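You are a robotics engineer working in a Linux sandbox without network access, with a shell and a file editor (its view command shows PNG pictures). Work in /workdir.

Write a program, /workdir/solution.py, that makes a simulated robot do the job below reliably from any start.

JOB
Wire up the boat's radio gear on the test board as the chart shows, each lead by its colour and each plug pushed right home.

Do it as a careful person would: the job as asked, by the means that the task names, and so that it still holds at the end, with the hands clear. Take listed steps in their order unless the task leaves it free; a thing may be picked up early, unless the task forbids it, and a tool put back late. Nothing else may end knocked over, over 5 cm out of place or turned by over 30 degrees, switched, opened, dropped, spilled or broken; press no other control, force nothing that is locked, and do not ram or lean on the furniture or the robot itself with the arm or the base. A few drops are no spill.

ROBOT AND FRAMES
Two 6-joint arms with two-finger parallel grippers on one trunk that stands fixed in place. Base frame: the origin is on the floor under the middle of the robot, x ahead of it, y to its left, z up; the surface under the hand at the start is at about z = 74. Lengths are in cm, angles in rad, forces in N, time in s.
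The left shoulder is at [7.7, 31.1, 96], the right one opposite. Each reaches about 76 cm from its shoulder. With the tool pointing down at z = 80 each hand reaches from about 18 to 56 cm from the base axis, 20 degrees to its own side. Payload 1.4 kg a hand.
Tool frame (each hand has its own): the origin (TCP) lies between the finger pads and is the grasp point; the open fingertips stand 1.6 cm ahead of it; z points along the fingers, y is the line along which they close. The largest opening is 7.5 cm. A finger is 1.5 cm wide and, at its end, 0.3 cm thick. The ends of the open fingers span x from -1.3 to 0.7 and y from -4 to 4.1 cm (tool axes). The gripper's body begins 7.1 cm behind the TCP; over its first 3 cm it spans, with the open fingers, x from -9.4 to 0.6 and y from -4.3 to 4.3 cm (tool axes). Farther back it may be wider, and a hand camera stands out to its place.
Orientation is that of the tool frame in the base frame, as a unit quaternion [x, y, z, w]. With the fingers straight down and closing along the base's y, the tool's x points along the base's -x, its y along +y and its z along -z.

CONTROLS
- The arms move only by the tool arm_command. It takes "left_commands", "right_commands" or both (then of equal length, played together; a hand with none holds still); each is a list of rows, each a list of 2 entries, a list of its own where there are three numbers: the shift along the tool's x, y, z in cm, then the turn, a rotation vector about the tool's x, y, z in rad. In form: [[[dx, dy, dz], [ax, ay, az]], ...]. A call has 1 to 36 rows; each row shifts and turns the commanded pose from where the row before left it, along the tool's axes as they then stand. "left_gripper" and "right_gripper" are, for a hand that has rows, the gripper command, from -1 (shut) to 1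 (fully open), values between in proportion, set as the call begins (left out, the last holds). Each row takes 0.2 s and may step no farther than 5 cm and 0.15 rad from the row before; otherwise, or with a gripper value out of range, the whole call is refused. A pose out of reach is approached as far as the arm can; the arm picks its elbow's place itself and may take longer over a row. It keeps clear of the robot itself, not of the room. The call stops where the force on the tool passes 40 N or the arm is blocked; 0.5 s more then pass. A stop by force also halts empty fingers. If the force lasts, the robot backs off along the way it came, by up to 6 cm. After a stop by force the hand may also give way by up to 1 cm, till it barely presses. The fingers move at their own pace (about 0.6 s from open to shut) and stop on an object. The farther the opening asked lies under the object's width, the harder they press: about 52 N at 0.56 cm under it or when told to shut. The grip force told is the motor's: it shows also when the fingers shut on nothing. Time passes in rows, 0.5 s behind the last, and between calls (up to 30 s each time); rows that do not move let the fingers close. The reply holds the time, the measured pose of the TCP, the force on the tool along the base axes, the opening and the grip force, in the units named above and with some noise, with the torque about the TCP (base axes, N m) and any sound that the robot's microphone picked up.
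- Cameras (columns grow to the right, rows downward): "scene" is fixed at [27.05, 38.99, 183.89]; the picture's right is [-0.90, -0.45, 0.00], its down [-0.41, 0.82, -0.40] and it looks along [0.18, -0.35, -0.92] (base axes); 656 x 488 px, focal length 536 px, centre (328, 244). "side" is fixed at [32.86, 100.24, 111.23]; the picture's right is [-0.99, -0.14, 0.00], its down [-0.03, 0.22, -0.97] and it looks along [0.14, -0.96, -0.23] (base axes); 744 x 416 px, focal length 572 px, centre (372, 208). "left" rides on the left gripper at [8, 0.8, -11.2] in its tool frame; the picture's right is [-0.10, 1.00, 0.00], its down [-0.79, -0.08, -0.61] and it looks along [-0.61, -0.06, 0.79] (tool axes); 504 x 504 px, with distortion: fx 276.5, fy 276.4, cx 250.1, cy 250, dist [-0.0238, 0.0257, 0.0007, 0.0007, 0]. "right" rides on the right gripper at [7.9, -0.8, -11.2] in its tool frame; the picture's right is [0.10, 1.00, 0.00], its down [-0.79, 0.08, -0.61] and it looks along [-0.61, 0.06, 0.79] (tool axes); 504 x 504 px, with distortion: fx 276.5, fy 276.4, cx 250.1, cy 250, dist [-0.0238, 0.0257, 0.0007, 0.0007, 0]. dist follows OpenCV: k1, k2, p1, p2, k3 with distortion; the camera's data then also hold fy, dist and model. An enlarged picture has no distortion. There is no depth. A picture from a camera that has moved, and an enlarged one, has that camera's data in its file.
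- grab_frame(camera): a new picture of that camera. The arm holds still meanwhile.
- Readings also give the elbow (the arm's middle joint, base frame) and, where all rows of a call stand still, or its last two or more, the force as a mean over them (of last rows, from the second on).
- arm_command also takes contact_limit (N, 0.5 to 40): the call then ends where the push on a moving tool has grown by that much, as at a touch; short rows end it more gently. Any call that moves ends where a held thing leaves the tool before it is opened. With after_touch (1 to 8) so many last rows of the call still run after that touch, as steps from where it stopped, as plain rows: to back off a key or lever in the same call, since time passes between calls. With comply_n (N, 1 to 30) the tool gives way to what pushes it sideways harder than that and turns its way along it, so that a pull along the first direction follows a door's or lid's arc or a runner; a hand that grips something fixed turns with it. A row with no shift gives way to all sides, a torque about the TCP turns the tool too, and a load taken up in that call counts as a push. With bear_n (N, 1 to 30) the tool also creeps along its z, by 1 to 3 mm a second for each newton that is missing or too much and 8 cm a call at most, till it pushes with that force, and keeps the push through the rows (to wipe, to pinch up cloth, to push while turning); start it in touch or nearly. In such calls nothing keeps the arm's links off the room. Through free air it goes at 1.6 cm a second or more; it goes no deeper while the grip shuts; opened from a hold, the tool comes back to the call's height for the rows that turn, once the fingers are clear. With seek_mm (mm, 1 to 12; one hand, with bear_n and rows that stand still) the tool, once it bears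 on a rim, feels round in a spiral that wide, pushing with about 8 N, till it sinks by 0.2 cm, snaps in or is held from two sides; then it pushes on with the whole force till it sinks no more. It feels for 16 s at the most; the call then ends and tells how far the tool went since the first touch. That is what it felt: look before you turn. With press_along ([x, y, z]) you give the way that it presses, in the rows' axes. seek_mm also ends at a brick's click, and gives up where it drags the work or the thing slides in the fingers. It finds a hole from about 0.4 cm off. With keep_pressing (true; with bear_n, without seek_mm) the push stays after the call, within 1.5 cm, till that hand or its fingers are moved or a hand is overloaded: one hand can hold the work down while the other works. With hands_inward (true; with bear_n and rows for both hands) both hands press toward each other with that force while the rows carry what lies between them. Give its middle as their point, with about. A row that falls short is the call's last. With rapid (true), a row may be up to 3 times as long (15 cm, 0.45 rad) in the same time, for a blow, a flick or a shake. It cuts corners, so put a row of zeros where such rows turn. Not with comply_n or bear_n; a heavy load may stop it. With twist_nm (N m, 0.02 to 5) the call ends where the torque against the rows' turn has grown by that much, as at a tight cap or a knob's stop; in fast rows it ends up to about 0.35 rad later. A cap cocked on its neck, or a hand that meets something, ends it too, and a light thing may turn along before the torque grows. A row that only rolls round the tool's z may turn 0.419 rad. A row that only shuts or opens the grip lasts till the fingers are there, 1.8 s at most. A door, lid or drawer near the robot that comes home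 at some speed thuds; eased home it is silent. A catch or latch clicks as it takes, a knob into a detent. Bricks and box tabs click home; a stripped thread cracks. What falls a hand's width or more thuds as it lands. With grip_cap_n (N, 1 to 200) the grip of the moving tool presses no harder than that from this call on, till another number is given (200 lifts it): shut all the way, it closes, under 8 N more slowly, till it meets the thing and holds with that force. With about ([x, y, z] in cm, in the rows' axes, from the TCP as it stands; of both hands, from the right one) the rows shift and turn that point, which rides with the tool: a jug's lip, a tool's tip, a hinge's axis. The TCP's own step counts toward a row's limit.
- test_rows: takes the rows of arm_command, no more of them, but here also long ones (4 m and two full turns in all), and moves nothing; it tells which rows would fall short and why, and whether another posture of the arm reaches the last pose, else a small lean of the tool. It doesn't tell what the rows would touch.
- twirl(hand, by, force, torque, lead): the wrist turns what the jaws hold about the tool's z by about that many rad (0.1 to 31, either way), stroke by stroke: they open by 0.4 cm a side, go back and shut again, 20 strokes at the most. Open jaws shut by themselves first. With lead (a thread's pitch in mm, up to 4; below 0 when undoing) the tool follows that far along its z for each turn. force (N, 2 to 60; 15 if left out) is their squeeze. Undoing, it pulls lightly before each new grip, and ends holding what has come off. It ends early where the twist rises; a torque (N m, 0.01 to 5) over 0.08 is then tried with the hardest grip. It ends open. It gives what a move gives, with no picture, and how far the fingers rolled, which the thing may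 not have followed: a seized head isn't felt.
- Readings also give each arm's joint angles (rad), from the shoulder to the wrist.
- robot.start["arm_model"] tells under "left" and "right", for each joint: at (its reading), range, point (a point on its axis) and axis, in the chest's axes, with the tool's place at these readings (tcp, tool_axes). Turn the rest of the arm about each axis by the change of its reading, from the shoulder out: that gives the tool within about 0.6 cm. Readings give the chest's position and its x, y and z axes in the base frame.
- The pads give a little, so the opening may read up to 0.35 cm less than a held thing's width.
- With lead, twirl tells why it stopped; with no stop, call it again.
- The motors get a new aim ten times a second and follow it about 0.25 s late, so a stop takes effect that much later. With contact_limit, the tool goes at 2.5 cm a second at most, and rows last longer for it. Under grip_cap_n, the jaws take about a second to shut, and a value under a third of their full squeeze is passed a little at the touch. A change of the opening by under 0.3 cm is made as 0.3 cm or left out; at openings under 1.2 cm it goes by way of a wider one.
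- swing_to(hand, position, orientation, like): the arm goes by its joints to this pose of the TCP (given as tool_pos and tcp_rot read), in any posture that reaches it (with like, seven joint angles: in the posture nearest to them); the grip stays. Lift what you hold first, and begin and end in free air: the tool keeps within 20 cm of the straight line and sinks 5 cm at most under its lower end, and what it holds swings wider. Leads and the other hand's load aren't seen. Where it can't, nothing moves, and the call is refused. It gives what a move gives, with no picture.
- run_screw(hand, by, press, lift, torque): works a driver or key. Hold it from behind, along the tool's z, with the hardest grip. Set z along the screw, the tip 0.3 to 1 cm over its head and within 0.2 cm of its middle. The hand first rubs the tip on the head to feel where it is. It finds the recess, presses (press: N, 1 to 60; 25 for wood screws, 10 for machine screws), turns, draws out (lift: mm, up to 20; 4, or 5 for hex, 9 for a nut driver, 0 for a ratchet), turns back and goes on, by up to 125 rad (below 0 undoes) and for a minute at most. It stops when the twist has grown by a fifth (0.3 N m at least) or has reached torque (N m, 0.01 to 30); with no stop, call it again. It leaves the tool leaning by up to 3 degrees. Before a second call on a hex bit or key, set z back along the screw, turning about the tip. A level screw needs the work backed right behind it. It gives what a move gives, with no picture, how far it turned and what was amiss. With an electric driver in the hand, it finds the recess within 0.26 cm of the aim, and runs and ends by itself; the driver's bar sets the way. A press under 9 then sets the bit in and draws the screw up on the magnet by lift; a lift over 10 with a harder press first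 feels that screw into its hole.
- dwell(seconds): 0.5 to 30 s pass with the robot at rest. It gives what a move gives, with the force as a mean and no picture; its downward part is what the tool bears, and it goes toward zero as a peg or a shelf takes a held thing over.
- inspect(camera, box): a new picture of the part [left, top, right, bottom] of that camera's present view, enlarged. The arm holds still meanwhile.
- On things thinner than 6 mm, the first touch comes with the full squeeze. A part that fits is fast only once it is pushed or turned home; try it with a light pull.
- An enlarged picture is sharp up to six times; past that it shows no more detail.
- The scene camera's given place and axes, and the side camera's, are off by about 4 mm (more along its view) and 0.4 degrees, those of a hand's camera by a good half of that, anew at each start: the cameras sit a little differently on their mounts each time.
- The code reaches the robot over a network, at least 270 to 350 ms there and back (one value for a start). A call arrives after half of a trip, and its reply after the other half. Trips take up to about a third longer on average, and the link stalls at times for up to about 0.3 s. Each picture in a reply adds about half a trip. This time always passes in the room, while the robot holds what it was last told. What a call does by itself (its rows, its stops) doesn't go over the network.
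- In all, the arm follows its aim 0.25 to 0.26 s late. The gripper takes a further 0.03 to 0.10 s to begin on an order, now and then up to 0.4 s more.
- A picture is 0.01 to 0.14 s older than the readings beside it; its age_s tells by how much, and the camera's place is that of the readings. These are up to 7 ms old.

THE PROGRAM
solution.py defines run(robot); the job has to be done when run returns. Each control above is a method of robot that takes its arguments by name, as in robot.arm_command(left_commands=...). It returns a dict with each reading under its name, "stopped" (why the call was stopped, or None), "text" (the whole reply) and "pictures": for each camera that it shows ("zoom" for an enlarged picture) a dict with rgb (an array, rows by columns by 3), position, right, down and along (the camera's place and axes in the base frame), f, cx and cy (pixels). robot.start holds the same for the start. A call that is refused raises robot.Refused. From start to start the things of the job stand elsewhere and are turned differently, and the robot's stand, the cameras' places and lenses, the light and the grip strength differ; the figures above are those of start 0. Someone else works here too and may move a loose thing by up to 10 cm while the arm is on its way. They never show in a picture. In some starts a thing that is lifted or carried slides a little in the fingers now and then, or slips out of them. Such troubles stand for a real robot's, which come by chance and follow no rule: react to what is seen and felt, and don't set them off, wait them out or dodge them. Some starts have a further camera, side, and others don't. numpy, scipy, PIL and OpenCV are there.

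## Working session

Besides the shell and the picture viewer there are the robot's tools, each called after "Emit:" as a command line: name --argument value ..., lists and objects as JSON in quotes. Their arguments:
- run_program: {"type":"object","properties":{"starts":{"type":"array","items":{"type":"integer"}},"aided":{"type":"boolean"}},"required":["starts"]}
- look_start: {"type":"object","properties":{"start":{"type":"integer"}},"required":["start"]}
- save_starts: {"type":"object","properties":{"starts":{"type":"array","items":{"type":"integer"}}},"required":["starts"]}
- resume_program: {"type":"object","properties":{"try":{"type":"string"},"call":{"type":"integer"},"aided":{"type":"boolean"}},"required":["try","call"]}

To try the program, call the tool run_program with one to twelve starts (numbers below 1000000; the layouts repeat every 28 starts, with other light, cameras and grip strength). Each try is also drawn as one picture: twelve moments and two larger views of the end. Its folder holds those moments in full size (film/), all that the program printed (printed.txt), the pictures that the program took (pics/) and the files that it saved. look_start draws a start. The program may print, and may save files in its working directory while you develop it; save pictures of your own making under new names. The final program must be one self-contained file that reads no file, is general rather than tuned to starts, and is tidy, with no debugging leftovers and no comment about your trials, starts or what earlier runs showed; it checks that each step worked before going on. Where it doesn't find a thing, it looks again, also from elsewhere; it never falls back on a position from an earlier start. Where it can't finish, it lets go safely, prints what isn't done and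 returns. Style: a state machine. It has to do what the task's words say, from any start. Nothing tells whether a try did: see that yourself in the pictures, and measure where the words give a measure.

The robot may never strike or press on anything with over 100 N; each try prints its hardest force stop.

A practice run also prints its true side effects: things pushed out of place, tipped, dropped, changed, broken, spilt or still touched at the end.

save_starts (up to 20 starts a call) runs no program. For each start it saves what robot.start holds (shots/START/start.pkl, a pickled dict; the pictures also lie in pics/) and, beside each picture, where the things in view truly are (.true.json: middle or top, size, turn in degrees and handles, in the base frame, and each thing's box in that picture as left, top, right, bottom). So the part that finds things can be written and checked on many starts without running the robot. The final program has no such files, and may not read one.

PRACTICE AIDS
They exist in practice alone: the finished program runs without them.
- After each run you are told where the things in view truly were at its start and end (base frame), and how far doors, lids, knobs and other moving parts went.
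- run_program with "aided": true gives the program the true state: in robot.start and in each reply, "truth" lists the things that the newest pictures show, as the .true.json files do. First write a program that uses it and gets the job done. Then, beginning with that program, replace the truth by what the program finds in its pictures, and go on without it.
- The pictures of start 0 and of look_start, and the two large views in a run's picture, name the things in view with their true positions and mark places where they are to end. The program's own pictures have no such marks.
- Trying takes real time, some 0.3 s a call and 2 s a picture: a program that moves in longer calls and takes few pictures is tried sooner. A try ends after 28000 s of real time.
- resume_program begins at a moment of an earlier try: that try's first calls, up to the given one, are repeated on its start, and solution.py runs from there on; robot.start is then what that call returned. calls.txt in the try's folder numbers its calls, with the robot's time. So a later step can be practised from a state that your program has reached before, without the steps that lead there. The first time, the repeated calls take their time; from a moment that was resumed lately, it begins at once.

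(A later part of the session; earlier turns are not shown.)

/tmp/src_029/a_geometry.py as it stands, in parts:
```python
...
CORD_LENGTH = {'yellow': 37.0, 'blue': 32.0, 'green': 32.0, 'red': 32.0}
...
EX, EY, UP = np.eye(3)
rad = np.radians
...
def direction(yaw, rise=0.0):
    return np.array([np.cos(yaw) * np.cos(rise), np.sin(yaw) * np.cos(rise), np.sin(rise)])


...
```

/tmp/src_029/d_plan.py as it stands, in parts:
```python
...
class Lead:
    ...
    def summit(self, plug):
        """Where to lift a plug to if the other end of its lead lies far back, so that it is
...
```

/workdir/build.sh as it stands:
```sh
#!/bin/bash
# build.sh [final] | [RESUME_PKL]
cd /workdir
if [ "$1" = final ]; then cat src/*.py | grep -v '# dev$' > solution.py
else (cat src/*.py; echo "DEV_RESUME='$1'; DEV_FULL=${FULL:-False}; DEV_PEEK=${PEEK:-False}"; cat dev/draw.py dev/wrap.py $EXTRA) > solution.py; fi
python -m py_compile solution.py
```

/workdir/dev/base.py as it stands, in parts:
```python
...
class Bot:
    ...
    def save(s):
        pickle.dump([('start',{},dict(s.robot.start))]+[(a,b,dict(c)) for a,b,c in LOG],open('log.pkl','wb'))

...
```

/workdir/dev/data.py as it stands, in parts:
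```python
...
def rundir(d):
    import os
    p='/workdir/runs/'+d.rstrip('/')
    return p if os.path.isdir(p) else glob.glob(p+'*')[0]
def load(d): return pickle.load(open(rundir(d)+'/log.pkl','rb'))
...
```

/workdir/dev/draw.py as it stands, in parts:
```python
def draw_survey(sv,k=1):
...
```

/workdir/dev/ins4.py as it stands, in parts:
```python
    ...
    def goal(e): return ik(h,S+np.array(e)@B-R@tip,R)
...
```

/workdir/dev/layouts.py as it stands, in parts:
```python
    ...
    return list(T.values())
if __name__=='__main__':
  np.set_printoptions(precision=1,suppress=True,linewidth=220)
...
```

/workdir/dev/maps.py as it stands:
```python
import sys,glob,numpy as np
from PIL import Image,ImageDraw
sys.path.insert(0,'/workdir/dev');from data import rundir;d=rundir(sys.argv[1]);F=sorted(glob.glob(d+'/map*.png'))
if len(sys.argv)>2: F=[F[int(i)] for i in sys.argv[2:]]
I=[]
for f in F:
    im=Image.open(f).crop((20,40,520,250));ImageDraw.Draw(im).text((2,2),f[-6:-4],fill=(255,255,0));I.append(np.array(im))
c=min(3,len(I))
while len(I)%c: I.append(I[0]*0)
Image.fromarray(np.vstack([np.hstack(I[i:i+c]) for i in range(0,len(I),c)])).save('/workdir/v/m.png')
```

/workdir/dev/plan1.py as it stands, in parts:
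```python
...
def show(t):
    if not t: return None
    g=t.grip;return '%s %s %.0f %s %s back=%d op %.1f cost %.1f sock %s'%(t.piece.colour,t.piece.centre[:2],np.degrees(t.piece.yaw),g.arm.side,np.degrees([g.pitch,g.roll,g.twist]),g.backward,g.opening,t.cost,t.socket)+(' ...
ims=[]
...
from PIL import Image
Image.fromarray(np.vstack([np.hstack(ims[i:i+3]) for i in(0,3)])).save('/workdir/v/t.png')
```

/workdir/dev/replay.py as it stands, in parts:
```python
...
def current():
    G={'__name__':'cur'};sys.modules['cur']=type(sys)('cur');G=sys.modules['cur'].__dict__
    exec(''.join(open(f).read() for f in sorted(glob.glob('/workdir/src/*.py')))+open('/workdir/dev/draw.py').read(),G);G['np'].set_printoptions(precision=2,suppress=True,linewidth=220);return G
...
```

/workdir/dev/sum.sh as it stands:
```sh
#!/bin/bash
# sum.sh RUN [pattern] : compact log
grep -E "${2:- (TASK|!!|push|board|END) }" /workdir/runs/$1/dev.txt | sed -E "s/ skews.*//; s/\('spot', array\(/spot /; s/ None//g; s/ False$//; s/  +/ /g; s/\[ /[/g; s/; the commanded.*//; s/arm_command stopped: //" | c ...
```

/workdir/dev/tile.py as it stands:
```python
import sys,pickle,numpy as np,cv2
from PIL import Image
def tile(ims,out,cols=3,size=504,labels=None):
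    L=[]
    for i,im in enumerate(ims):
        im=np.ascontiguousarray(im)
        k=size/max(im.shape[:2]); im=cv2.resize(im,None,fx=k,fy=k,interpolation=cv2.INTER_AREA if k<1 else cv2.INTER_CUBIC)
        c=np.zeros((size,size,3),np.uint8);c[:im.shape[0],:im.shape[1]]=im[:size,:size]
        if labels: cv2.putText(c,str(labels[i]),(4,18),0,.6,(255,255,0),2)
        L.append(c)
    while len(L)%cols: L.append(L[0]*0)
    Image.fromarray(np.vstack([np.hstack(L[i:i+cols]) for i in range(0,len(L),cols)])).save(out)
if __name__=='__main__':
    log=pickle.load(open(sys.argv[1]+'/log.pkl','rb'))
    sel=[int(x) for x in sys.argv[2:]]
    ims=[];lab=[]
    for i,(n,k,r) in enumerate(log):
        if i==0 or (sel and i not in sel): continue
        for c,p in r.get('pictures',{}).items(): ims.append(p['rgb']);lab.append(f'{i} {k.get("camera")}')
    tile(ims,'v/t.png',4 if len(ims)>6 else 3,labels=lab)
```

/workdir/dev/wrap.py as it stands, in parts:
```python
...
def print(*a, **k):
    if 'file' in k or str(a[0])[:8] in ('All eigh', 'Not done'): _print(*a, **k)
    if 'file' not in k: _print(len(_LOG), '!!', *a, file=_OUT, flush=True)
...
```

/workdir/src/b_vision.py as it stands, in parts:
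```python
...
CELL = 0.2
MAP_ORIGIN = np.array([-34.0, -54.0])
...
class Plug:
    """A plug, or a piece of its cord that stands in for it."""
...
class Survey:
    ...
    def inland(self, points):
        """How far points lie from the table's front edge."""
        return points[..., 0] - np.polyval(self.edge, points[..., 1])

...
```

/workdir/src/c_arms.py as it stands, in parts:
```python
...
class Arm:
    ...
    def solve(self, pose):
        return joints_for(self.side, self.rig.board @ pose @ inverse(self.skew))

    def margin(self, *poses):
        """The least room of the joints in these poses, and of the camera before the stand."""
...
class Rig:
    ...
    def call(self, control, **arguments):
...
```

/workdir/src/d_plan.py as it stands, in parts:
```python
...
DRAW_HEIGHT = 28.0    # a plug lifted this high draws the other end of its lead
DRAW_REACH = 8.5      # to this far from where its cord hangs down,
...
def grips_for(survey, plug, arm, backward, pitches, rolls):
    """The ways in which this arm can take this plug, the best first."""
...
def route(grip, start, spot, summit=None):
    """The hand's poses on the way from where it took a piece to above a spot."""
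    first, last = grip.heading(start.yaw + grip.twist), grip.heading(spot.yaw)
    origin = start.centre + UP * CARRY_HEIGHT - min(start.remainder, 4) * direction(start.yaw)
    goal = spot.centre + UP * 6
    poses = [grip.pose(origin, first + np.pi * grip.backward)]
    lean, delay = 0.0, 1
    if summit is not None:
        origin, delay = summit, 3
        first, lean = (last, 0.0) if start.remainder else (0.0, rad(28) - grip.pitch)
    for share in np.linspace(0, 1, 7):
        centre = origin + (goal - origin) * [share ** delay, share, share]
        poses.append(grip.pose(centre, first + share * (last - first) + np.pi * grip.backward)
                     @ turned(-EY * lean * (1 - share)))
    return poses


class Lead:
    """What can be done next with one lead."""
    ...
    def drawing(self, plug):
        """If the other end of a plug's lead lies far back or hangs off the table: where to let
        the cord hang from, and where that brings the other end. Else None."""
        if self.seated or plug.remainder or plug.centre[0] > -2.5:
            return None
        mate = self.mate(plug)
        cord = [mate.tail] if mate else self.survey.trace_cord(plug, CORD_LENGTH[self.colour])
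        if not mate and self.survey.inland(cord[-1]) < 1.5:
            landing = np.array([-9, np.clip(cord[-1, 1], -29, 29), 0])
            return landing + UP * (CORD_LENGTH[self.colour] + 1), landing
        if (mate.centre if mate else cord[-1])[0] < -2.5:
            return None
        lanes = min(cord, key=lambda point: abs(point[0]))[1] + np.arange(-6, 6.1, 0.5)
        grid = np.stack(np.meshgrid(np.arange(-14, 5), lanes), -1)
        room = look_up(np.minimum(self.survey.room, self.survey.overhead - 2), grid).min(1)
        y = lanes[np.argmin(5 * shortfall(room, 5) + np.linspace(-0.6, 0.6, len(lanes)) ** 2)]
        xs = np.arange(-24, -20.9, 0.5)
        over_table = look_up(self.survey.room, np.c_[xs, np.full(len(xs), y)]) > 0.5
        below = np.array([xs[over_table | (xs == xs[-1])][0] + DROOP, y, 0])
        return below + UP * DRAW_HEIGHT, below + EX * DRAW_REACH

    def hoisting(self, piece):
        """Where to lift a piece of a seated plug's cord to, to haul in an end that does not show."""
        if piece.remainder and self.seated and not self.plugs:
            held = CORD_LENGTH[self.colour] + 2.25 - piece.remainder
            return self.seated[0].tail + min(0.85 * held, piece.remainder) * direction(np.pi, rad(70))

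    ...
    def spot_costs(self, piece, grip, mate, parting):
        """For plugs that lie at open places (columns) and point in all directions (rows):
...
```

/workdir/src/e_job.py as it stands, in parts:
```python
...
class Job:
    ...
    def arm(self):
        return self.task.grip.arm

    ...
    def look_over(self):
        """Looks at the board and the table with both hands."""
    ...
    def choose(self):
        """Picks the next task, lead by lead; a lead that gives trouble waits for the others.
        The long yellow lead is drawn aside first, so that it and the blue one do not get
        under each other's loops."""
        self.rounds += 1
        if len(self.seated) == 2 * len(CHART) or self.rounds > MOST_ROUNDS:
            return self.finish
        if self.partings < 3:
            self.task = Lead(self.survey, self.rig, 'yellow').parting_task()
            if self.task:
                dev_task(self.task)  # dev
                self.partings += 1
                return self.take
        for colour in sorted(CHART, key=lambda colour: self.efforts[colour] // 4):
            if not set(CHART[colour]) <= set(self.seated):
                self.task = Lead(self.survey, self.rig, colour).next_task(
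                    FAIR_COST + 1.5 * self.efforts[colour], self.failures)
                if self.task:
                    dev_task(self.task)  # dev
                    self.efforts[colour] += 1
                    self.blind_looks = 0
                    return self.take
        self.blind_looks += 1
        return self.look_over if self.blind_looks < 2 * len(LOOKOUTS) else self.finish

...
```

```bash
cd /workdir && cat dev/replay.py dev/data.py dev/draw.py | head -80; dev/sum.sh 029_start6 ' (TASK|!!|END) ' | cut -c1-200
```

```text
"""capture(run) replays a run's own solution.py against its log; returns [(call, fn, view-state, args, kw, result)]"""
import sys,os,glob,pickle,copy,io,contextlib
sys.path.insert(0,'/workdir/dev')
from data import load,rundir
from tile import tile
def current():
    G={'__name__':'cur'};sys.modules['cur']=type(sys)('cur');G=sys.modules['cur'].__dict__
    exec(''.join(open(f).read() for f in sorted(glob.glob('/workdir/src/*.py')))+open('/workdir/dev/draw.py').read(),G);G['np'].set_printoptions(precision=2,suppress=True,linewidth=220);return G
def capture(run,names=('fit_plug','fit_ring','fit_board','camera_shift'),keep=None):
    d=rundir(run);log=load(run);cwd=os.getcwd();os.makedirs('/tmp/rp',exist_ok=True);os.chdir('/tmp/rp')
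    sys.modules['old']=type(sys)('old');G=sys.modules['old'].__dict__;exec(open(d+'/solution.py').read(),G);out=[];n=[0]
    class Ref(Exception): pass
    class R:
        start=log[0][2];Refused=Ref
        def __getattr__(s,name):
            def f(**k):
                n[0]+=1
                if n[0]>=len(log) or log[n[0]][0]!=name: raise KeyboardInterrupt
                return log[n[0]][2]
            return f
    def wrap(name):
        f=G[name]
        def g(view,*a,**k):
            if keep is not None and n[0] not in keep: return f(view,*a,**k)
            st=dict(view.__dict__);st['rgb']=st['rgb'].astype('f2');st['shades']=st['shades'].astype('f2');r=f(view,*a,**k);out.append((n[0],name,st,a,k,r));return r
        G[name]=g
    for x in names: wrap(x)
    G['dev_survey']=G['dev_state']=lambda *a:0
    try:
        with contextlib.redirect_stdout(io.StringIO()): G['run'](R())
    except KeyboardInterrupt: pass
    os.chdir(cwd);return out
def cached(run):
    f=f'/tmp/cap_{run}.pkl'
    if not os.path.exists(f): pickle.dump(capture(run),open(f,'wb'))
    return pickle.load(open(f,'rb'))
def view_of(G,st):
    v=object.__new__(G['View']);v.__dict__.update(st);v.rgb=v.rgb.astype('f4');v.shades=v.shades.astype('f4');return v
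def dots(im,px,c,r=1.2):
    import cv2
    for p in px: cv2.circle(im,(int(p[0]*16),int(p[1]*16)),int(r*16),c,-1,cv2.LINE_AA,4)
def refit(G,rec,gain=1.5):
    np=G['np'];n,name,st,a,k,r0=rec;v=view_of(G,st);im=np.clip(v.rgb*gain,0,255).astype('u1');r=G[name](v,*a,**k)
    if name=='fit_plug': dots(im,G['plug_outline'](v,r[0])[1],(0,255,255))
    if name=='fit_ring': t=np.arange(36)/36*6.283;dots(im,v.project(r[0]+G['RING_RADIUS']*np.stack([0*t,np.cos(t),np.sin(t)],1)),(0,255,255))
    if name=='fit_board':
        P,q,nn,ok=G['match_board_edges'](v,v.unhidden(),.25);dots(im,v.project(P[~ok]),(255,0,255),.8);dots(im,v.project(P[ok]),(0,255,0),.8)
    return r,im,v
import pickle,glob,numpy as np
def rundir(d):
    import os
    p='/workdir/runs/'+d.rstrip('/')
    return p if os.path.isdir(p) else glob.glob(p+'*')[0]
def load(d): return pickle.load(open(rundir(d)+'/log.pkl','rb'))
RUNS=['015_start1']+['016_start%d'%s for s in(22,30,36,37,42,48)]
def truth(log):
    T={}
    for n,k,r in log:
        for t in r.get('truth',[]) or []: T[(t['name'],tuple(t['centre']))]=t
    return list(T.values())
def board(T):
    b=[t for t in T if t['name']=='radio test board'][0];a=np.radians(b['yaw']+90)
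    return np.r_[np.array(b['centre'][:2])-5*np.array([np.cos(a),np.sin(a)]),a]
def views(d):
    log=load(d);last=log[0][2];out=[]
    for i,(n,k,r) in enumerate(log):
        if 'left_tool_pos' in r: last=r
        if n in('grab_frame','inspect') and k['camera'] in('left','right'): out.append((i,k['camera'],list(r['pictures'].values())[0],last))
    return out,truth(log)
def draw_survey(sv,k=1):
    pts=map_points(.3);im=np.zeros(pts.shape,np.float32);best=np.zeros(pts.shape[:2])
    for v in sv.views:
        px=v.project(pts);ok=(sample(v.unhidden(),px,cv2.BORDER_CONSTANT)>.99)&(v.scale_at(pts)>best);best[ok]=v.scale_at(pts)[ok];im[ok]=sample(v.rgb,px)[ok]
    im=im.astype('u1')
    for m,c in[(sv.room>0,(255,255,255))]+[(d<0,c) for (h,d),c in zip(sv.obstacles,[(0,255,255),(255,0,255),(255,128,0)])]:
        cv2.drawContours(im,cv2.findContours(m.astype('u1'),cv2.RETR_LIST,cv2.CHAIN_APPROX_NONE)[0],-1,c,1)
    im=cv2.resize(im,None,fx=k,fy=k)
    def P(p): return tuple(int(a) for a in (((np.asarray(p)[:2]-MAP_ORIGIN)/CELL+.5)*k)[::-1])
    for p in sv.plugs: cv2.circle(im,P(p.centre),9*k,(0,0,0),1);cv2.line(im,P(p.centre+2*direction(p.yaw)),P(p.centre+5*direction(p.yaw)),(0,0,0),1)
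    return np.ascontiguousarray(im[::-1,::-1])
5 TASK yellow [-19. -17.2] -108.00 right [20. 0. 0.] False 3.20 cost 2.46 socket spot [-8.8, -41.4]), -96)
28 TASK blue [-6.8 12.6] 78.00 right [35. 0. 0.] False 3.20 cost 0.07 socket 5.80
64 TASK blue [-12.8 -22. ] -102.00 right [20. 0. 0.] False 3.20 cost 4.18 socket spot [-7.4, 16. ]), -72)
89 TASK blue [-11.8 16.2] -126.00 left [35. 0. 0.] False 3.20 cost 0.53 socket 12.00
99 !! take: the plug does not show between the fingers
100 TASK blue [-13.3 17.51] -123.00 left [35. 0. 0.] False 3.20 cost 0 socket spot [-11.6, 18.8]), -96)
112 TASK blue [-11.6 17.6] -120.00 left [35. 0. 0.] False 3.20 cost 2.50 socket 12.00
149 TASK yellow [-10.6 0.4] 114.00 right [35. 0. -12.] False 3.20 cost 0.67 socket 0.80
190 TASK yellow [-7. -35.] -66.00 right [35. 0. 0.] False 3.20 cost 0.06 socket -22.65
225 TASK green [-5.2 29.6] 174.00 left [20. 0. 0.] True 3.20 cost 4.31 socket spot [-10.2, 23. ]), 36) [-21. 31.05 28. ]
254 TASK green [-10.4 23.6] 36.00 left [20. 0. 0.] False 3.20 cost 5.69 socket spot [-11.6, 14.6]), 24) [-21. 30.58 28. ]
280 TASK green [-11.4 14. ] 18.00 left [35. 0. 0.] False 3.20 cost 2.36 socket 23.20
332 TASK red [-22.8 -32.6] -180.00 right [20. 0. 0.] True 3.20 cost 4.07 socket spot [-18.6, -17.6]), -96) [-23. -31.6 28. ]
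358 TASK red [4. -34.] -48.00 right [35. 0. 12.] False 3.20 cost 1.49 socket -4.20
393 TASK red [-21.34 -2.99] 154.00 right [15. 0. 0.] True 3.20 cost 8.73 socket spot [-9.91, 7.89]), 108) 16.25
419 TASK red [-21.48 -0.52] -161.00 right [15. 0. 0.] True 3.20 cost 10.09 socket spot [-11.31, -16.49]), -108) 15.25
445 TASK red [-23.4 -13.8] 138.00 right [20. 0. 0.] True 3.20 cost 7.09 socket spot [-18.6, -12. ]), 72)
471 TASK red [-18.6 -11.6] 90.00 right [35. 0. -12.] False 3.20 cost 0.36 socket -13.05
508 TASK green [-17.15 26.08] -175.00 right [15. 0. 0.] True 2.40 cost 10.05 socket spot [-9.91, 22.71]), -108) 20.25
533 TASK green [-17.02 22.89] -175.00 left [15. 0. 0.] True 3.20 cost 10.93 socket spot [-9.4 , 24.66]), -120) 19.25
558 TASK green [-17.11 23.99] -178.00 left [15. 0. 0.] True 3.20 cost 12.40 socket spot [-9.4 , 24.66]), -120) 19.25
587 !! Not done: green (1 not home)
587 END real 1460
```

```bash
cd /workdir && cat > dev/plan2.py <<'EOF'
"""python dev/plan2.py RUN [call...] : look_over + choose with the CURRENT code on the recorded pictures of RUN"""
import sys,time,types,glob,re,pickle,os;sys.path.insert(0,'/workdir/dev')
from replay import *
from data import *
G=current();G['dev']=G['dev_survey']=G['dev_task']=G['dev_state']=lambda *a:None;globals().update({k:v for k,v in G.items() if not k.startswith('__')})
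class U(pickle.Unpickler):
    def persistent_load(s,n): return G[n]
def show(t):
    if not t: return None
    g=t.grip;return '%s %s %.0f %s %s back=%d op %.1f cost %.1f sock %s rem %.0f'%(t.piece.colour,t.piece.centre[:2],np.degrees(t.piece.yaw),g.arm.side,np.degrees([g.pitch,g.roll,g.twist]),g.backward,g.opening,t.cost,t.socket,t.piece.remainder)+(' spot %s %.0f summit %s'%(t.spot.centre[:2],np.degrees(t.spot.yaw),t.summit) if t.spot else '')
P=lambda p:tuple(int(a) for a in (539-(p[1]-MAP_ORIGIN[1])/CELL,279-(p[0]-MAP_ORIGIN[0])/CELL))
def surveyed(run,call,log):
    job,st=U(open(f'{rundir(run)}/state{call}.pkl','rb')).load();n=[call]
    class R:
        Refused=KeyError
        def __getattr__(s,name):
            def f(**k):
                n[0]+=1;assert log[n[0]][0]==name,(n[0],name,log[n[0]][0]);return log[n[0]][2]
            return f
    job.rig.robot=R();job.look_over();return job
if __name__=='__main__':
    run=sys.argv[1];log=load(run);calls=[int(c) for c in sys.argv[2:]] or sorted(int(re.findall(r'(\d+).pkl',f)[0]) for f in glob.glob(rundir(run)+'/state*.pkl'))
    ims=[]
    for c in calls:
        try: job=surveyed(run,c,log)
        except (AssertionError,Setback) as e: print(c,'skip',e);continue
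        t0=time.time();job.choose();t=job.task;print(c,show(t),'%.1fs'%(time.time()-t0),'edge',job.survey.edge)
        im=draw_survey(job.survey)
        if t: cv2.circle(im,P(t.piece.centre),4,(255,255,255),-1)
        if t and t.spot: cv2.arrowedLine(im,P(t.spot.tail),P(t.spot.centre+2.5*direction(t.spot.yaw)),(255,255,255),2,tipLength=.3)
        if t and t.summit is not None: cv2.circle(im,P(t.summit),5,(255,0,255),-1)
        im=np.ascontiguousarray(im[40:260,20:520]);cv2.putText(im,str(c),(3,14),0,.5,(255,255,0));ims.append(im)
    k=min(3,len(ims))
    while len(ims)%k: ims.append(ims[0]*0)
    from PIL import Image
    Image.fromarray(np.vstack([np.hstack(ims[i:i+k]) for i in range(0,len(ims),k)])).save('/workdir/v/t.png')
EOF
python dev/plan2.py 029_start6 220 249 275 327 353 388 414 503 528 2>&1 | cut -c1-220
```

```text
220 green [-5.2 29.6] 174 left [20.  0.  0.] back=1 op 3.2 cost 4.7 sock None rem 0 spot [-8.8 23. ] 36 summit [-21.    31.05  28.  ] 3.2s edge [  0.13 -22.03]
249 green [-10.4  23.6] 36 left [20.  0.  0.] back=0 op 3.2 cost 6.2 sock None rem 0 spot [-10.2  14.6] 24 summit [-8.   30.58 28.  ] 3.8s edge [  0.15 -22.27]
275 green [-15.52  13.02] 5 left [15.  0.  0.] back=0 op 3.2 cost 10.0 sock None rem 4 spot [-16.1   16.14] -60 summit None 8.7s edge [  0.15 -22.35]
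327 green [-18.24  25.86] 180 right [ 15.   0. -12.] back=1 op 3.2 cost 10.0 sock None rem 19 spot [-12.44  15.25] -108 summit [-7.96 23.2  15.68] 0.3s edge [  0.14 -22.15]
353 green [-18.26  25.87] 177 right [ 15.   0. -12.] back=1 op 3.2 cost 10.3 sock None rem 19 spot [-12.44  15.25] -108 summit [-7.96 23.2  15.68] 0.3s edge [  0.15 -22.08]
388 green [-18.26  25.87] 177 right [ 15.   0. -12.] back=1 op 3.2 cost 10.2 sock None rem 19 spot [-9.5  15.34] -120 summit [-7.96 23.2  15.68] 0.3s edge [  0.15 -22.23]
414 green [-18.25  25.75] 180 left [15.  0. 24.] back=0 op 3.2 cost 10.2 sock None rem 19 spot [-12.44  18.05] -108 summit [-7.96 23.2  15.68] 0.3s edge [  0.15 -22.26]
503 green [-19.14  25.85] -174 left [15.  0. 12.] back=0 op 3.2 cost 9.8 sock None rem 18 spot [-12.69  14.49] -108 summit [-8.25 23.2  16.48] 0.3s edge [  0.03 -20.42]
528 green [-17.02  22.89] -175 left [15.  0. 12.] back=0 op 3.2 cost 11.3 sock None rem 19 spot [-11.04  15.25] -108 summit [-7.96 23.2  15.68] 0.4s edge [  0.14 -21.87]
```

View /workdir/v/t.png

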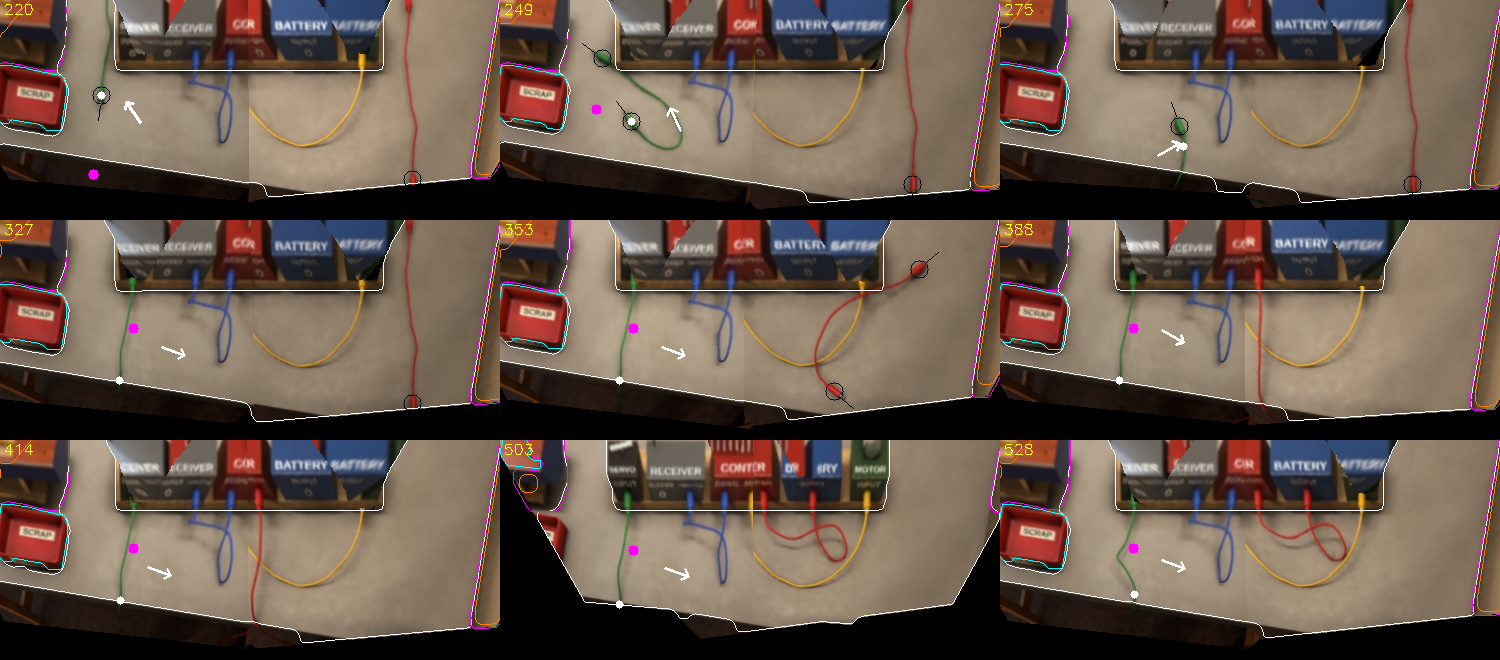

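```bash
cd /workdir && cat > /tmp/t1.py <<'EOF'
import sys;sys.path.insert(0,'/workdir/dev')
from plan2 import *
log=load('029_start6');job=surveyed('029_start6',275,log)
L=Lead(job.survey,job.rig,'green');p=L.plugs[0];d=L.drawing(p);print(p,d)
for arm in job.rig.arms:
  for back in (False,True):
    gs=grips_for(job.survey,p,arm,back,(20,10,35),(0,7,-7))
    if not gs: print(arm.side,back,'no grips');continue
    g=gs[0];summit=d[0]+DROOP*direction(np.pi*back);mate=Plug('green',d[1],0)
    s,y,c=L.spot_costs(p,g,mate,False);i=np.unravel_index(c.argmin(),c.shape);spot=Plug('green',s[i],y[i[0],0]);print(arm.side,back,c.min(),spot,[round(arm.margin(q),2) for q in route(g,p,spot,summit)])
    for h in (20,24,28,33):
        summit[2]=h;print(h,[round(arm.margin(q),2) for q in route(g,p,spot,summit)])
EOF
python /tmp/t1.py 2>&1 | sed 's/np.float64//g' | cut -c1-250
```

```text
Plug(colour='green', centre=array([-11.4,  14. ,   0.6]), yaw=(0.3141592653589793), score=(1.279068648713153), remainder=0.0) (array([-9.  , 13.58, 33.  ]), array([-9.  , 13.58,  0.  ]))
left False 0.3520278909518099 Plug(colour='green', centre=array([-17.2,  -3.6,   0.6]), yaw=(2.0943951023931953), score=0.0, remainder=0.0) [(0.37), (-0.13), (-0.21), (-0.31), (-0.38), (-0.44), (-0.83), (-0.92)]
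20 [(0.37), (0.05), (-0.1), (-0.18), (-0.28), (-0.44), (-0.83), (-0.92)]
24 [(0.37), (-0.1), (-0.1), (-0.22), (-0.31), (-0.44), (-0.83), (-0.92)]
28 [(0.37), (-0.1), (-0.15), (-0.26), (-0.34), (-0.44), (-0.83), (-0.92)]
33 [(0.37), (-0.13), (-0.21), (-0.31), (-0.38), (-0.44), (-0.83), (-0.92)]
left True 0.2818440374329522 Plug(colour='green', centre=array([-17.2,  -3.6,   0.6]), yaw=(2.0943951023931953), score=0.0, remainder=0.0) [(0.26), (-0.31), (-0.17), (0.06), (0.09), (0.05), (-0.1), (-0.1)]
20 [(0.26), (0.39), (0.37), (0.33), (0.28), (0.18), (-0.05), (-0.1)]
24 [(0.26), (0.22), (0.3), (0.28), (0.23), (0.15), (-0.1), (-0.1)]
28 [(0.26), (0.0), (0.19), (0.21), (0.18), (0.11), (-0.1), (-0.1)]
33 [(0.26), (-0.31), (-0.17), (0.06), (0.09), (0.05), (-0.1), (-0.1)]
right False 0.3520278909518099 Plug(colour='green', centre=array([-17.2,  -3.6,   0.6]), yaw=(2.0943951023931953), score=0.0, remainder=0.0) [(0.6), (-0.1), (0.0), (0.26), (0.38), (0.49), (0.45), (0.03)]
20 [(0.6), (0.28), (0.39), (0.45), (0.49), (0.55), (0.45), (0.03)]
24 [(0.6), (0.15), (0.32), (0.4), (0.47), (0.54), (0.45), (0.03)]
28 [(0.6), (-0.1), (0.23), (0.35), (0.43), (0.52), (0.45), (0.03)]
33 [(0.6), (-0.1), (0.0), (0.26), (0.38), (0.49), (0.45), (0.03)]
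right True no grips
```

```bash
cd /workdir && python - <<'EOF'
p='src/d_plan.py';s=open(p).read()
s=s.replace("""            landing = np.array([-9, np.clip(cord[-1, 1], -29, 29), 0])
            return landing + UP * (CORD_LENGTH[self.colour] + 1), landing
""","""            landing = np.array([cord[-1, 0] + 10, np.clip(cord[-1, 1], -29, 29), 0])
            return landing + EX * DRAW_REACH + UP * DRAW_HEIGHT, landing
""")
s=s.replace("""        origin, delay = summit, 3
""","""        origin, delay = summit, 3 if summit[0] < goal[0] else 1
""")
open(p,'w').write(s)
EOF
python dev/plan2.py 029_start6 275 2>&1 | cut -c1-220; cat > /tmp/cap.py <<'EOF'
MOST_ROUNDS = 16
EOF
EXTRA=/tmp/cap.py ./build.sh /workdir/runs/029_start6/state275.pkl; sed -n 270,280p runs/029_start6/calls.txt | cut -c1-150
```

```text
275 green [-15.52  13.02] 5 left [15.  0.  0.] back=0 op 3.2 cost 10.0 sock None rem 4 spot [-16.1   16.14] -60 summit None 8.6s edge [  0.15 -22.35]
270 543.7 s arm_command
271 545.2 s arm_command
272 546.2 s arm_command
273 549.3 s arm_command
274 551.1 s arm_command
275 553.8 s arm_command
276 555.2 s swing_to
277 556.5 s swing_to
278 558.4 s arm_command
279 558.7 s grab_frame
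280 559.3 s grab_frame
```

```bash
cd /workdir && cat > /tmp/t1.py <<'EOF'
import sys;sys.path.insert(0,'/workdir/dev')
from plan2 import *
log=load('029_start6');job=surveyed('029_start6',275,log)
L=Lead(job.survey,job.rig,'green');p=L.plugs[0];d=L.drawing(p);print(p,d)
for arm in job.rig.arms:
  for back in (False,True):
    gs=grips_for(job.survey,p,arm,back,(20,10,35),(0,7,-7))
    if not gs: print(arm.side,back,'no grips');continue
    g=gs[0];summit=d[0]+DROOP*direction(np.pi*back);mate=Plug('green',d[1],0)
    spot=Plug('green',np.array([-10,22,.6]),rad(0))
    for h in (20,24,28):
      for dx in (0,-4):
        q=summit+[dx,0,0];q[2]=h;print(arm.side,back,q,[round(arm.margin(q),2) for q in route(g,p,spot,q)], arm.solve(route(g,p,spot,q)[1]))
EOF
python /tmp/t1.py 2>&1 | sed 's/np.float64//g' | cut -c1-250
```

```text
Plug(colour='green', centre=array([-11.4,  14. ,   0.6]), yaw=(0.3141592653589793), score=(1.279068648713153), remainder=0.0) (array([-1.94, 13.58, 28.  ]), array([-10.44,  13.58,   0.  ]))
left False [ 4.56 13.58 20.  ] [(0.37), (-0.1), (-0.1), (0.21), (0.36), (0.47), (0.56), (0.65)] [0.62 1.14 0.24 1.39 1.93 0.75]
left False [ 0.56 13.58 20.  ] [(0.37), (-0.1), (0.14), (0.3), (0.41), (0.5), (0.58), (0.65)] [0.68 1.12 0.24 1.43 1.94 0.8 ]
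left False [ 4.56 13.58 24.  ] [(0.37), (-0.1), (-0.1), (0.13), (0.32), (0.45), (0.56), (0.65)] [0.62 1.07 0.24 1.46 1.93 0.75]
left False [ 0.56 13.58 24.  ] [(0.37), (-0.1), (-0.1), (0.23), (0.37), (0.48), (0.57), (0.65)] [0.68 1.05 0.24 1.5  1.94 0.8 ]
left False [ 4.56 13.58 28.  ] [(0.37), (-0.1), (-0.1), (-0.03), (0.28), (0.43), (0.55), (0.65)] [0.62 1.01 0.24 1.52 1.93 0.75]
left False [ 0.56 13.58 28.  ] [(0.37), (-0.1), (-0.1), (0.15), (0.34), (0.46), (0.56), (0.65)] [0.68 0.99 0.24 1.56 1.94 0.8 ]
left True [-8.44 13.58 20.  ] [(0.26), (0.26), (0.46), (0.53), (0.53), (0.49), (0.21), (-0.33)] [0.82 0.71 0.97 1.17 1.99 0.95]
left True [-12.44  13.58  20.  ] [(0.26), (0.34), (0.52), (0.59), (0.59), (0.55), (0.23), (-0.33)] [0.9  0.62 1.12 1.14 2.01 1.03]
left True [-8.44 13.58 24.  ] [(0.26), (0.13), (0.39), (0.49), (0.5), (0.48), (0.21), (-0.33)] [0.82 0.78 0.69 1.38 1.99 0.95]
left True [-12.44  13.58  24.  ] [(0.26), (0.21), (0.46), (0.55), (0.56), (0.53), (0.23), (-0.33)] [0.9  0.65 0.91 1.32 2.01 1.03]
left True [-8.44 13.58 28.  ] [(0.26), (-0.14), (0.31), (0.44), (0.47), (0.46), (0.21), (-0.33)] [0.82 0.93 0.24 1.67 1.99 0.95]
left True [-12.44  13.58  28.  ] [(0.26), (-0.05), (0.38), (0.5), (0.53), (0.51), (0.23), (-0.33)] [0.9  0.78 0.51 1.59 2.01 1.03]
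right False [ 4.56 13.58 20.  ] [(0.6), (-0.1), (-0.1), (0.15), (0.25), (0.32), (0.38), (0.42)] [0.57 1.13 0.24 1.36 1.77 0.4 ]
right False [ 0.56 13.58 20.  ] [(0.6), (0.12), (0.21), (0.28), (0.33), (0.37), (0.4), (0.42)] [0.6  0.88 0.69 1.17 1.78 0.43]
right False [ 4.56 13.58 24.  ] [(0.6), (-0.1), (-0.1), (0.04), (0.21), (0.3), (0.37), (0.42)] [0.57 1.06 0.24 1.42 1.77 0.4 ]
right False [ 0.56 13.58 24.  ] [(0.6), (-0.1), (0.1), (0.22), (0.29), (0.35), (0.39), (0.42)] [0.6  1.03 0.24 1.46 1.78 0.43]
right False [ 4.56 13.58 28.  ] [(0.6), (-0.1), (-0.1), (-0.1), (0.15), (0.28), (0.36), (0.42)] [0.57 1.   0.24 1.48 1.77 0.4 ]
right False [ 0.56 13.58 28.  ] [(0.6), (-0.1), (-0.1), (0.13), (0.25), (0.33), (0.38), (0.42)] [0.6  0.97 0.24 1.53 1.78 0.43]
right True no grips
```

```bash
cd /workdir && cat > /tmp/cap.py <<'EOF'
MOST_ROUNDS = 17
EOF
EXTRA=/tmp/cap.py ./build.sh /workdir/runs/029_start6/state327.pkl
```

```text
(no output)
```

Emit:
resume_program --try "029_start6" --call 327

```text
start 6: the program ran to its end; ended at 1050 s after 188 calls; force stops 1, the hardest at 40 N; side effects: none; picture: runs/030_start6/film.png
truly, at the start (base frame, cm): green lead middle [60.2, 14.7, 74.2]; green plug middle [42.0, 13.1, 74.6], turned 95.0 degrees; green plug middle [78.4, 16.3, 74.6], turned -85.0 degrees; blue lead middle [43.3, -22.0, 74.2]; blue plug middle [43.3, -3.7, 74.6], turned 0.0 degrees; blue plug middle [43.3, -40.3, 74.6], turned -180.0 degrees; yellow lead middle [39.2, -14.5, 74.2]; yellow plug middle [42.2, 5.8, 74.6], turned -8.0 degrees; yellow plug middle [36.4, -34.9, 74.6], turned 172.0 degrees; red lead middle [52.6, -47.6, 74.2]; red plug middle [34.9, -51.1, 74.6], turned 101.0 degrees; radio test board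 middle [57.1, -14.2, 80.2], turned -81.0 degrees; scrap tray middle [38.5, 26.0, 75.4], turned -90.0 degrees
truly, at the end (base frame, cm): green lead middle [33.7, 2.6, 73.5]; green plug middle [47.2, 7.7, 77.7], turned -80.0 degrees; green plug middle [28.0, 0.5, 59.4], turned 152.0 degrees; blue lead middle [42.4, -8.8, 77.0]; blue plug middle [50.1, -9.4, 77.7], turned -81.0 degrees; blue plug middle [49.1, -3.3, 77.7], turned -81.0 degrees; yellow lead middle [43.4, -27.5, 75.9]; yellow plug middle [50.7, -14.4, 77.7], turned -82.0 degrees; yellow plug middle [54.6, -37.6, 77.7], turned -80.0 degrees; red lead middle [42.8, -24.1, 76.0]; red plug middle [53.0, -28.0, 77.7], turned -81.0 degrees; red plug middle [51.5, -19.3, 77.7], turned -80.0 degrees; motor clamp middle [36.8, 42.0, 74.5], turned -95.0 degrees; scrap tray middle [38.5, 26.0, 75.4], turned -90.0 degrees; thumb nut middle [42.3, 42.0, 74.8], turned 0.0 degrees; launch hull middle [52.0, 40.0, 79.0], turned -90.0 degrees
Not done: green (1 not home)
```

```bash
cd /workdir; cut -c1-170 runs/030_start6/dev.txt | grep -v -E '==|seated\?|view|camera shift|board|refit' | head -70; python dev/maps.py 030_start6
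```

```text
5 plugs r(-22.8,-32.6,-180|1.27) seated [5.8, 12.0, 0.8, -22.65, 23.2]
5 TASK green [-18.25  25.76] -177.00 right [15.  0. 12.] True 3.20 cost 10.05 socket None ('spot', array([-12.44,  15.25]), -108) [-7.96 23.2  15.68] 19.25
11 above [ 0.24 -0.11  0.19]
12 above [ 0.09 -0.11 -0.02]
13 down [-0.01 -0.   -0.04] [-2.3, -2.6, 8.7]
14 shut [ 0.05  0.35 -0.01] 0.16
17 tow 1.95
18 tow 1.87
19 tow 1.47
20 laid [1.16 0.76 1.74] 0.16 [0.0, 0.1, 1.6]
27 plugs r(-21.8,-32.6,-180|1.04) seated [5.8, 12.0, 0.8, -22.65, 23.2]
27 TASK green [-17.16  17.85] 180.00 right [15.  0. 12.] True 3.20 cost 11.09 socket None ('spot', array([-12.44,  15.25]), -108) [-7.96 23.2  15.68] 19.25
33 above [0.4  0.06 0.11]
34 above [ 0.14 -0.16 -0.1 ]
35 down [ 0.07 -0.1  -0.12] [-0.6, -1.5, 8.4]
36 shut [ 0.09  0.38 -0.16] 0.20
39 tow 1.91
40 tow 1.78
41 tow 1.50
42 laid [1.27 0.74 1.61] 0.16 [-0.3, 1.2, 1.0]
49 plugs r(-22.0,-32.6,-180|1.15) seated [5.8, 12.0, 0.8, -22.65, 23.2]
49 TASK green [-17.54  18.53] -174.00 right [15.  0. 12.] True 3.20 cost 12.56 socket None ('spot', array([-12.44,  15.25]), -108) [-7.96 23.2  15.68] 19.25
55 above [ 0.45 -0.34  0.04]
56 above [ 0.18 -0.26  0.01]
57 down [ 0.09 -0.14 -0.18] [0.4, -2.3, 8.6]
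58 shut [-0.07  0.45 -0.21] 0.12
61 tow 1.62
62 tow 1.80
63 tow 1.37
64 laid [1.1  0.86 1.52] 0.12 [-0.7, 0.0, 0.7]
71 plugs r(-22.0,-32.6,-180|1.15) seated [5.8, 12.0, 0.8, -22.65, 23.2]
71 TASK green [-17.63  18.61] -170.00 left [15.  0. 12.] False 3.20 cost 14.08 socket None ('spot', array([-12.44,  15.25]), -108) [-7.96 23.2  15.68] 19.25
77 above [-0.06 -0.27  0.18]
78 above [ 0.06 -0.01 -0.09]
79 down [-0.02  0.03 -0.57] [-1.1, 0.2, 8.1]
80 STOPPED arm_command stopped in row 1 (left hand): the force on the tool passed its limit at 40 N (the readings are from after the stop); the commanded pose is now the 
81 shut [-0.23  0.54 -0.56] 0.00
82 !! take: the fingers have not got it alone (opening 0.0 cm)
89 plugs r(-22.4,-32.8,-180|1.25) seated [5.8, 12.0, 0.8, -22.65, 23.2]
89 TASK red [-22.4 -32.8] -180.00 right [20.  0.  0.] True 3.20 cost 4.56 socket None ('spot', array([-17.2, -19. ]), -96) [-23.   -31.57  28.  ] None
94 hover 0.78 [-0.62 -0.33 -0.19] [2.59 1.52]
95 above [0.31 0.04 0.14]
96 above [0.03 0.02 0.1 ]
97 down [-0.19  0.16 -0.31] [-1.2, -1.2, 6.1]
98 shut [-0.09  0.28 -0.31] 1.09
101 tow 0.83
102 tow 0.81
103 tow 0.73
104 tow 0.98
105 tow 0.85
106 tow 0.82
107 tow 0.84
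108 laid [ 0.76 -0.39 -0.47] 1.09 [0.7, -0.3, 0.9]
115 plugs r(-20.4,-18.2,-138|1.29) r(4.6,-34.4,-54|1.25) seated [5.8, 12.0, 0.8, -22.65, 23.2]
115 TASK red [  4.6 -34.4] -54.00 right [35.  7. 12.] False 3.20 cost 3.20 socket -4.20 None None None
120 hover 0.86 [-0.22  0.06 -0.22] [ 3.56 -4.84]
121 above [-0.13 -0.1   0.06]
122 down [-0.05 -0.06 -0.18] [-2.3, 0.9, 5.6]
123 shut [ 0.02 -0.09 -0.29] 1.09
125 hold [ 0.08 -0.01  0.07] [0.36 0.38] 0.76 1.09
127 gate 0.65 [-0.29  0.04  0.32] [-0.28  1.22 -0.4 ]
128 hold [ 0.2  -0.05  0.15] [-1.96  6.43] 0.60 1.09
131 holder [ 0.24 -0.17  0.05] [ 1.8  15.43  6.6 ]
132 first [-3.21 -0.13  0.27]
133 hold [ 0.29 -0.05  0.24] [-3.28 11.04] 0.43 1.09
133 ring [ 0.04 -0.2  -0.19] 0.69
135 hold [ 0.24 -0.    0.09] [-0.21  0.74] 0.69 1.09
135 ring [ 0.03 -0.19 -0.25] 0.46
135 run [-0.16  0.   -0.24]
136 run [-1.16 -0.01 -0.78]
```

View /workdir/v/m.png

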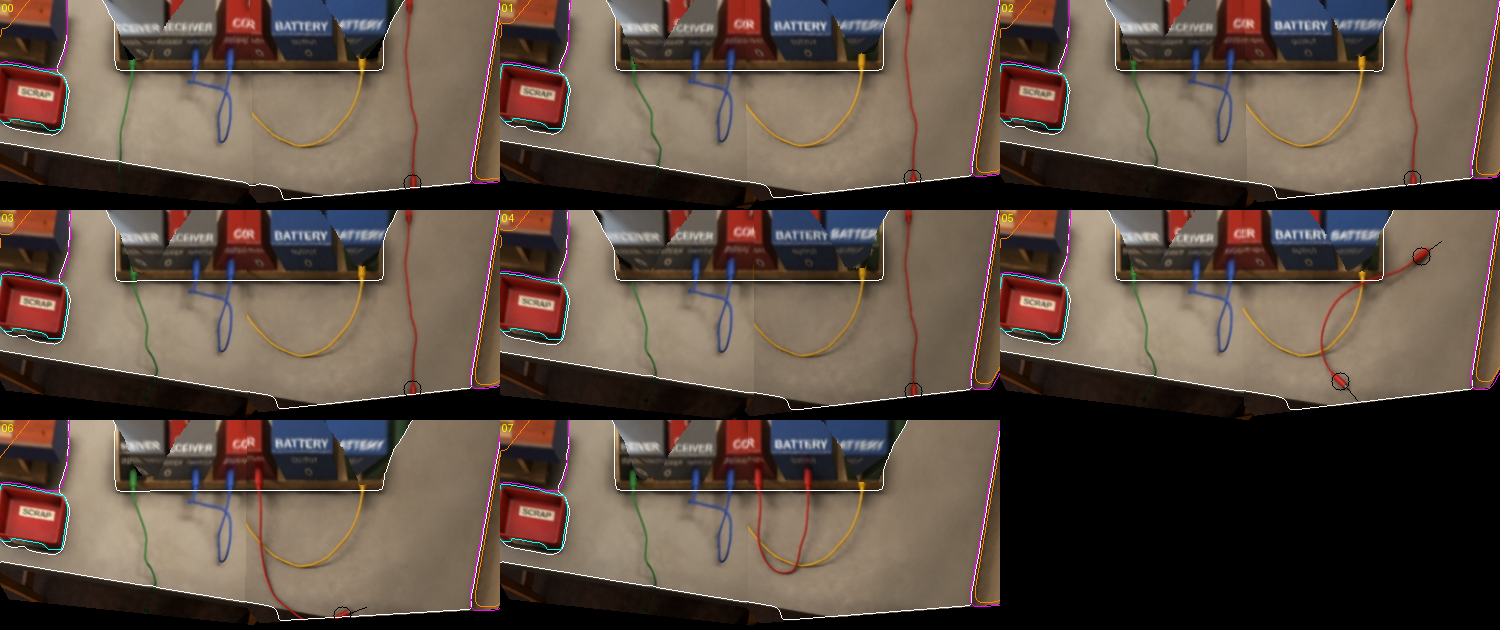

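```bash
cd /workdir && python - <<'EOF'
p='src/d_plan.py';s=open(p).read()
s=s.replace("""        if not mate and self.survey.inland(cord[-1]) < 1.5:
            landing = np.array([cord[-1, 0] + 10, np.clip(cord[-1, 1], -29, 29), 0])
            return landing + EX * DRAW_REACH + UP * DRAW_HEIGHT, landing
""","")
s=s.replace('''        """If the other end of a plug's lead lies far back or hangs off the table: where to let
        the cord hang from, and where that brings the other end. Else None."""''','''        """If the other end of a plug's lead lies far back: where to let the cord hang from,
        and where that brings the other end. Else None."""''')
s=s.replace("""min(0.85 * held, piece.remainder) * direction(np.pi, rad(70))""","""min(0.9 * held, piece.remainder) * direction(0, rad(78))""")
s=s.replace("""        origin, delay = summit, 3 if summit[0] < goal[0] else 1
""","""        origin, delay = summit, 1 if start.remainder else 3
""")
open(p,'w').write(s)
EOF
python dev/plan2.py 029_start6 275 327 388 2>&1 | cut -c1-220; cat > /tmp/cap.py <<'EOF'
MOST_ROUNDS = 13
DEV_PEEK = True
EOF
EXTRA=/tmp/cap.py ./build.sh /workdir/runs/029_start6/state327.pkl
```

```text
275 green [-11.4  14. ] 18 left [35.  0.  0.] back=0 op 3.2 cost 2.4 sock 23.2 rem 0 0.4s edge [  0.15 -22.35]
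327 green [-18.24  25.86] 180 left [15.  0. 24.] back=0 op 3.2 cost 10.1 sock None rem 19 spot [-12.44  15.25] -108 summit [-0.79 23.2  16.9 ] 0.5s edge [  0.14 -22.15]
388 green [-18.26  25.87] 177 left [15.  0. 24.] back=0 op 3.2 cost 10.2 sock None rem 19 spot [-12.44  16.65] -108 summit [-0.79 23.2  16.9 ] 0.5s edge [  0.15 -22.23]
```

Emit:
resume_program --try "029_start6" --call 327

```text
start 6: the program ran to its end; ended at 774 s after 54 calls; force stops 0; side effects: none; picture: runs/031_start6/film.png
truly, at the start (base frame, cm): green lead middle [60.2, 14.7, 74.2]; green plug middle [42.0, 13.1, 74.6], turned 95.0 degrees; green plug middle [78.4, 16.3, 74.6], turned -85.0 degrees; blue lead middle [43.3, -22.0, 74.2]; blue plug middle [43.3, -3.7, 74.6], turned 0.0 degrees; blue plug middle [43.3, -40.3, 74.6], turned -180.0 degrees; yellow lead middle [39.2, -14.5, 74.2]; yellow plug middle [42.2, 5.8, 74.6], turned -8.0 degrees; yellow plug middle [36.4, -34.9, 74.6], turned 172.0 degrees; red lead middle [52.6, -47.6, 74.2]; red plug middle [34.9, -51.1, 74.6], turned 101.0 degrees; radio test board middle [57.1, -14.2, 80.2], turned -81.0 degrees; scrap tray middle [38.5, 26.0, 75.4], turned -90.0 degrees
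truly, at the end (base frame, cm): green lead middle [38.0, 2.5, 77.1]; green plug middle [47.3, 7.7, 77.7], turned -80.0 degrees; green plug middle [27.2, 2.4, 68.7], turned 165.0 degrees; blue lead middle [42.3, -8.8, 77.0]; blue plug middle [50.1, -9.4, 77.7], turned -81.0 degrees; blue plug middle [49.1, -3.3, 77.7], turned -81.0 degrees; yellow lead middle [43.4, -27.5, 75.9]; yellow plug middle [50.7, -14.4, 77.7], turned -82.0 degrees; yellow plug middle [54.6, -37.6, 77.7], turned -81.0 degrees; red lead middle [52.6, -47.6, 74.2]; red plug middle [34.8, -51.0, 74.6], turned 101.0 degrees; motor clamp middle [36.8, 42.0, 74.5], turned -95.0 degrees; scrap tray middle [38.5, 26.0, 75.4], turned -90.0 degrees; thumb nut middle [42.3, 42.0, 74.8], turned 0.0 degrees; launch hull middle [52.0, 40.0, 79.0], turned -90.0 degrees; new motor middle [39.4, 54.2, 75.1], turned -86.0 degrees
Not done: green (1 not home), red (2 not home)
```

```bash
cd /workdir; cut -c1-170 runs/031_start6/dev.txt | grep -v -E '==|seated\?|view|camera shift|board|refit' | head -70; python dev/maps.py 031_start6; ls runs/031_start6/pics | grep -E 'scene|side' | grep png; cat dev/tile.py | head -30
```

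```text
5 plugs r(-22.8,-32.6,-180|1.25) seated [5.8, 12.0, 0.8, -22.65, 23.2]
5 TASK green [-18.24  25.76] -177.00 left [15.  0. 24.] False 3.20 cost 9.99 socket None ('spot', array([-12.44,  15.25]), -108) [-0.79 23.2  16.9 ] 19.25
10 !! take: the hand cannot turn to the plug
17 plugs r(-23.0,-32.8,-180|1.30) seated [5.8, 12.0, 0.8, -22.65, 23.2]
17 TASK green [-18.27  25.76] 180.00 left [ 15.   0. -12.] True 3.20 cost 12.69 socket None ('spot', array([-4.74, 18.05]), -144) [-0.79 23.2  16.9 ] 19.25
23 above [0.14 0.08 0.1 ]
24 down [-0.04  0.15 -0.55] [-2.0, 0.7, 8.4]
25 shut [ 0.    0.32 -0.57] 0.16
28 tow 0.87
29 tow 0.98
30 tow 1.75
31 laid [ 0.1  -0.05  0.14] 0.12 [-1.5, -0.4, 6.6]
38 plugs r(-23.0,-32.8,-180|1.30) seated [5.8, 12.0, 0.8, -22.65, 23.2]
38 TASK green [-19.9   20.49] 177.00 left [15.  0. 24.] False 3.20 cost 12.36 socket None ('spot', array([-9.48, 26.84]), -108) [-0.64 23.2  17.64] 14.25
43 !! take: the hand cannot turn to the plug
50 plugs r(-22.8,-32.8,-180|1.30) seated [5.8, 12.0, 0.8, -22.65, 23.2]
54 !! Not done: green (1 not home), red (2 not home)
54 END real 77
import sys,pickle,numpy as np,cv2
from PIL import Image
def tile(ims,out,cols=3,size=504,labels=None):
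    L=[]
    for i,im in enumerate(ims):
        im=np.ascontiguousarray(im)
        k=size/max(im.shape[:2]); im=cv2.resize(im,None,fx=k,fy=k,interpolation=cv2.INTER_AREA if k<1 else cv2.INTER_CUBIC)
        c=np.zeros((size,size,3),np.uint8);c[:im.shape[0],:im.shape[1]]=im[:size,:size]
        if labels: cv2.putText(c,str(labels[i]),(4,18),0,.6,(255,255,0),2)
        L.append(c)
    while len(L)%cols: L.append(L[0]*0)
    Image.fromarray(np.vstack([np.hstack(L[i:i+cols]) for i in range(0,len(L),cols)])).save(out)
if __name__=='__main__':
    log=pickle.load(open(sys.argv[1]+'/log.pkl','rb'))
    sel=[int(x) for x in sys.argv[2:]]
    ims=[];lab=[]
    for i,(n,k,r) in enumerate(log):
        if i==0 or (sel and i not in sel): continue
        for c,p in r.get('pictures',{}).items(): ims.append(p['rgb']);lab.append(f'{i} {k.get("camera")}')
    tile(ims,'v/t.png',4 if len(ims)>6 else 3,labels=lab)
```

```bash
cd /workdir && python - <<'EOF'
import sys;sys.path.insert(0,'dev')
from data import *
from tile import tile
log=load('031_start6');ims=[];lab=[]
for i,(n,k,r) in enumerate(log):
    if i and n=='grab_frame' and k['camera'] in('scene','side'): ims.append(list(r['pictures'].values())[0]['rgb']);lab.append(str(i))
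print(lab)
EOF
grep -n DEV_PEEK solution.py | head
```

```text
[]
1767:DEV_RESUME='/workdir/runs/029_start6/state327.pkl'; DEV_FULL=False; DEV_PEEK=False
1811:    if not DEV_PEEK: return
1844:DEV_PEEK = True
```

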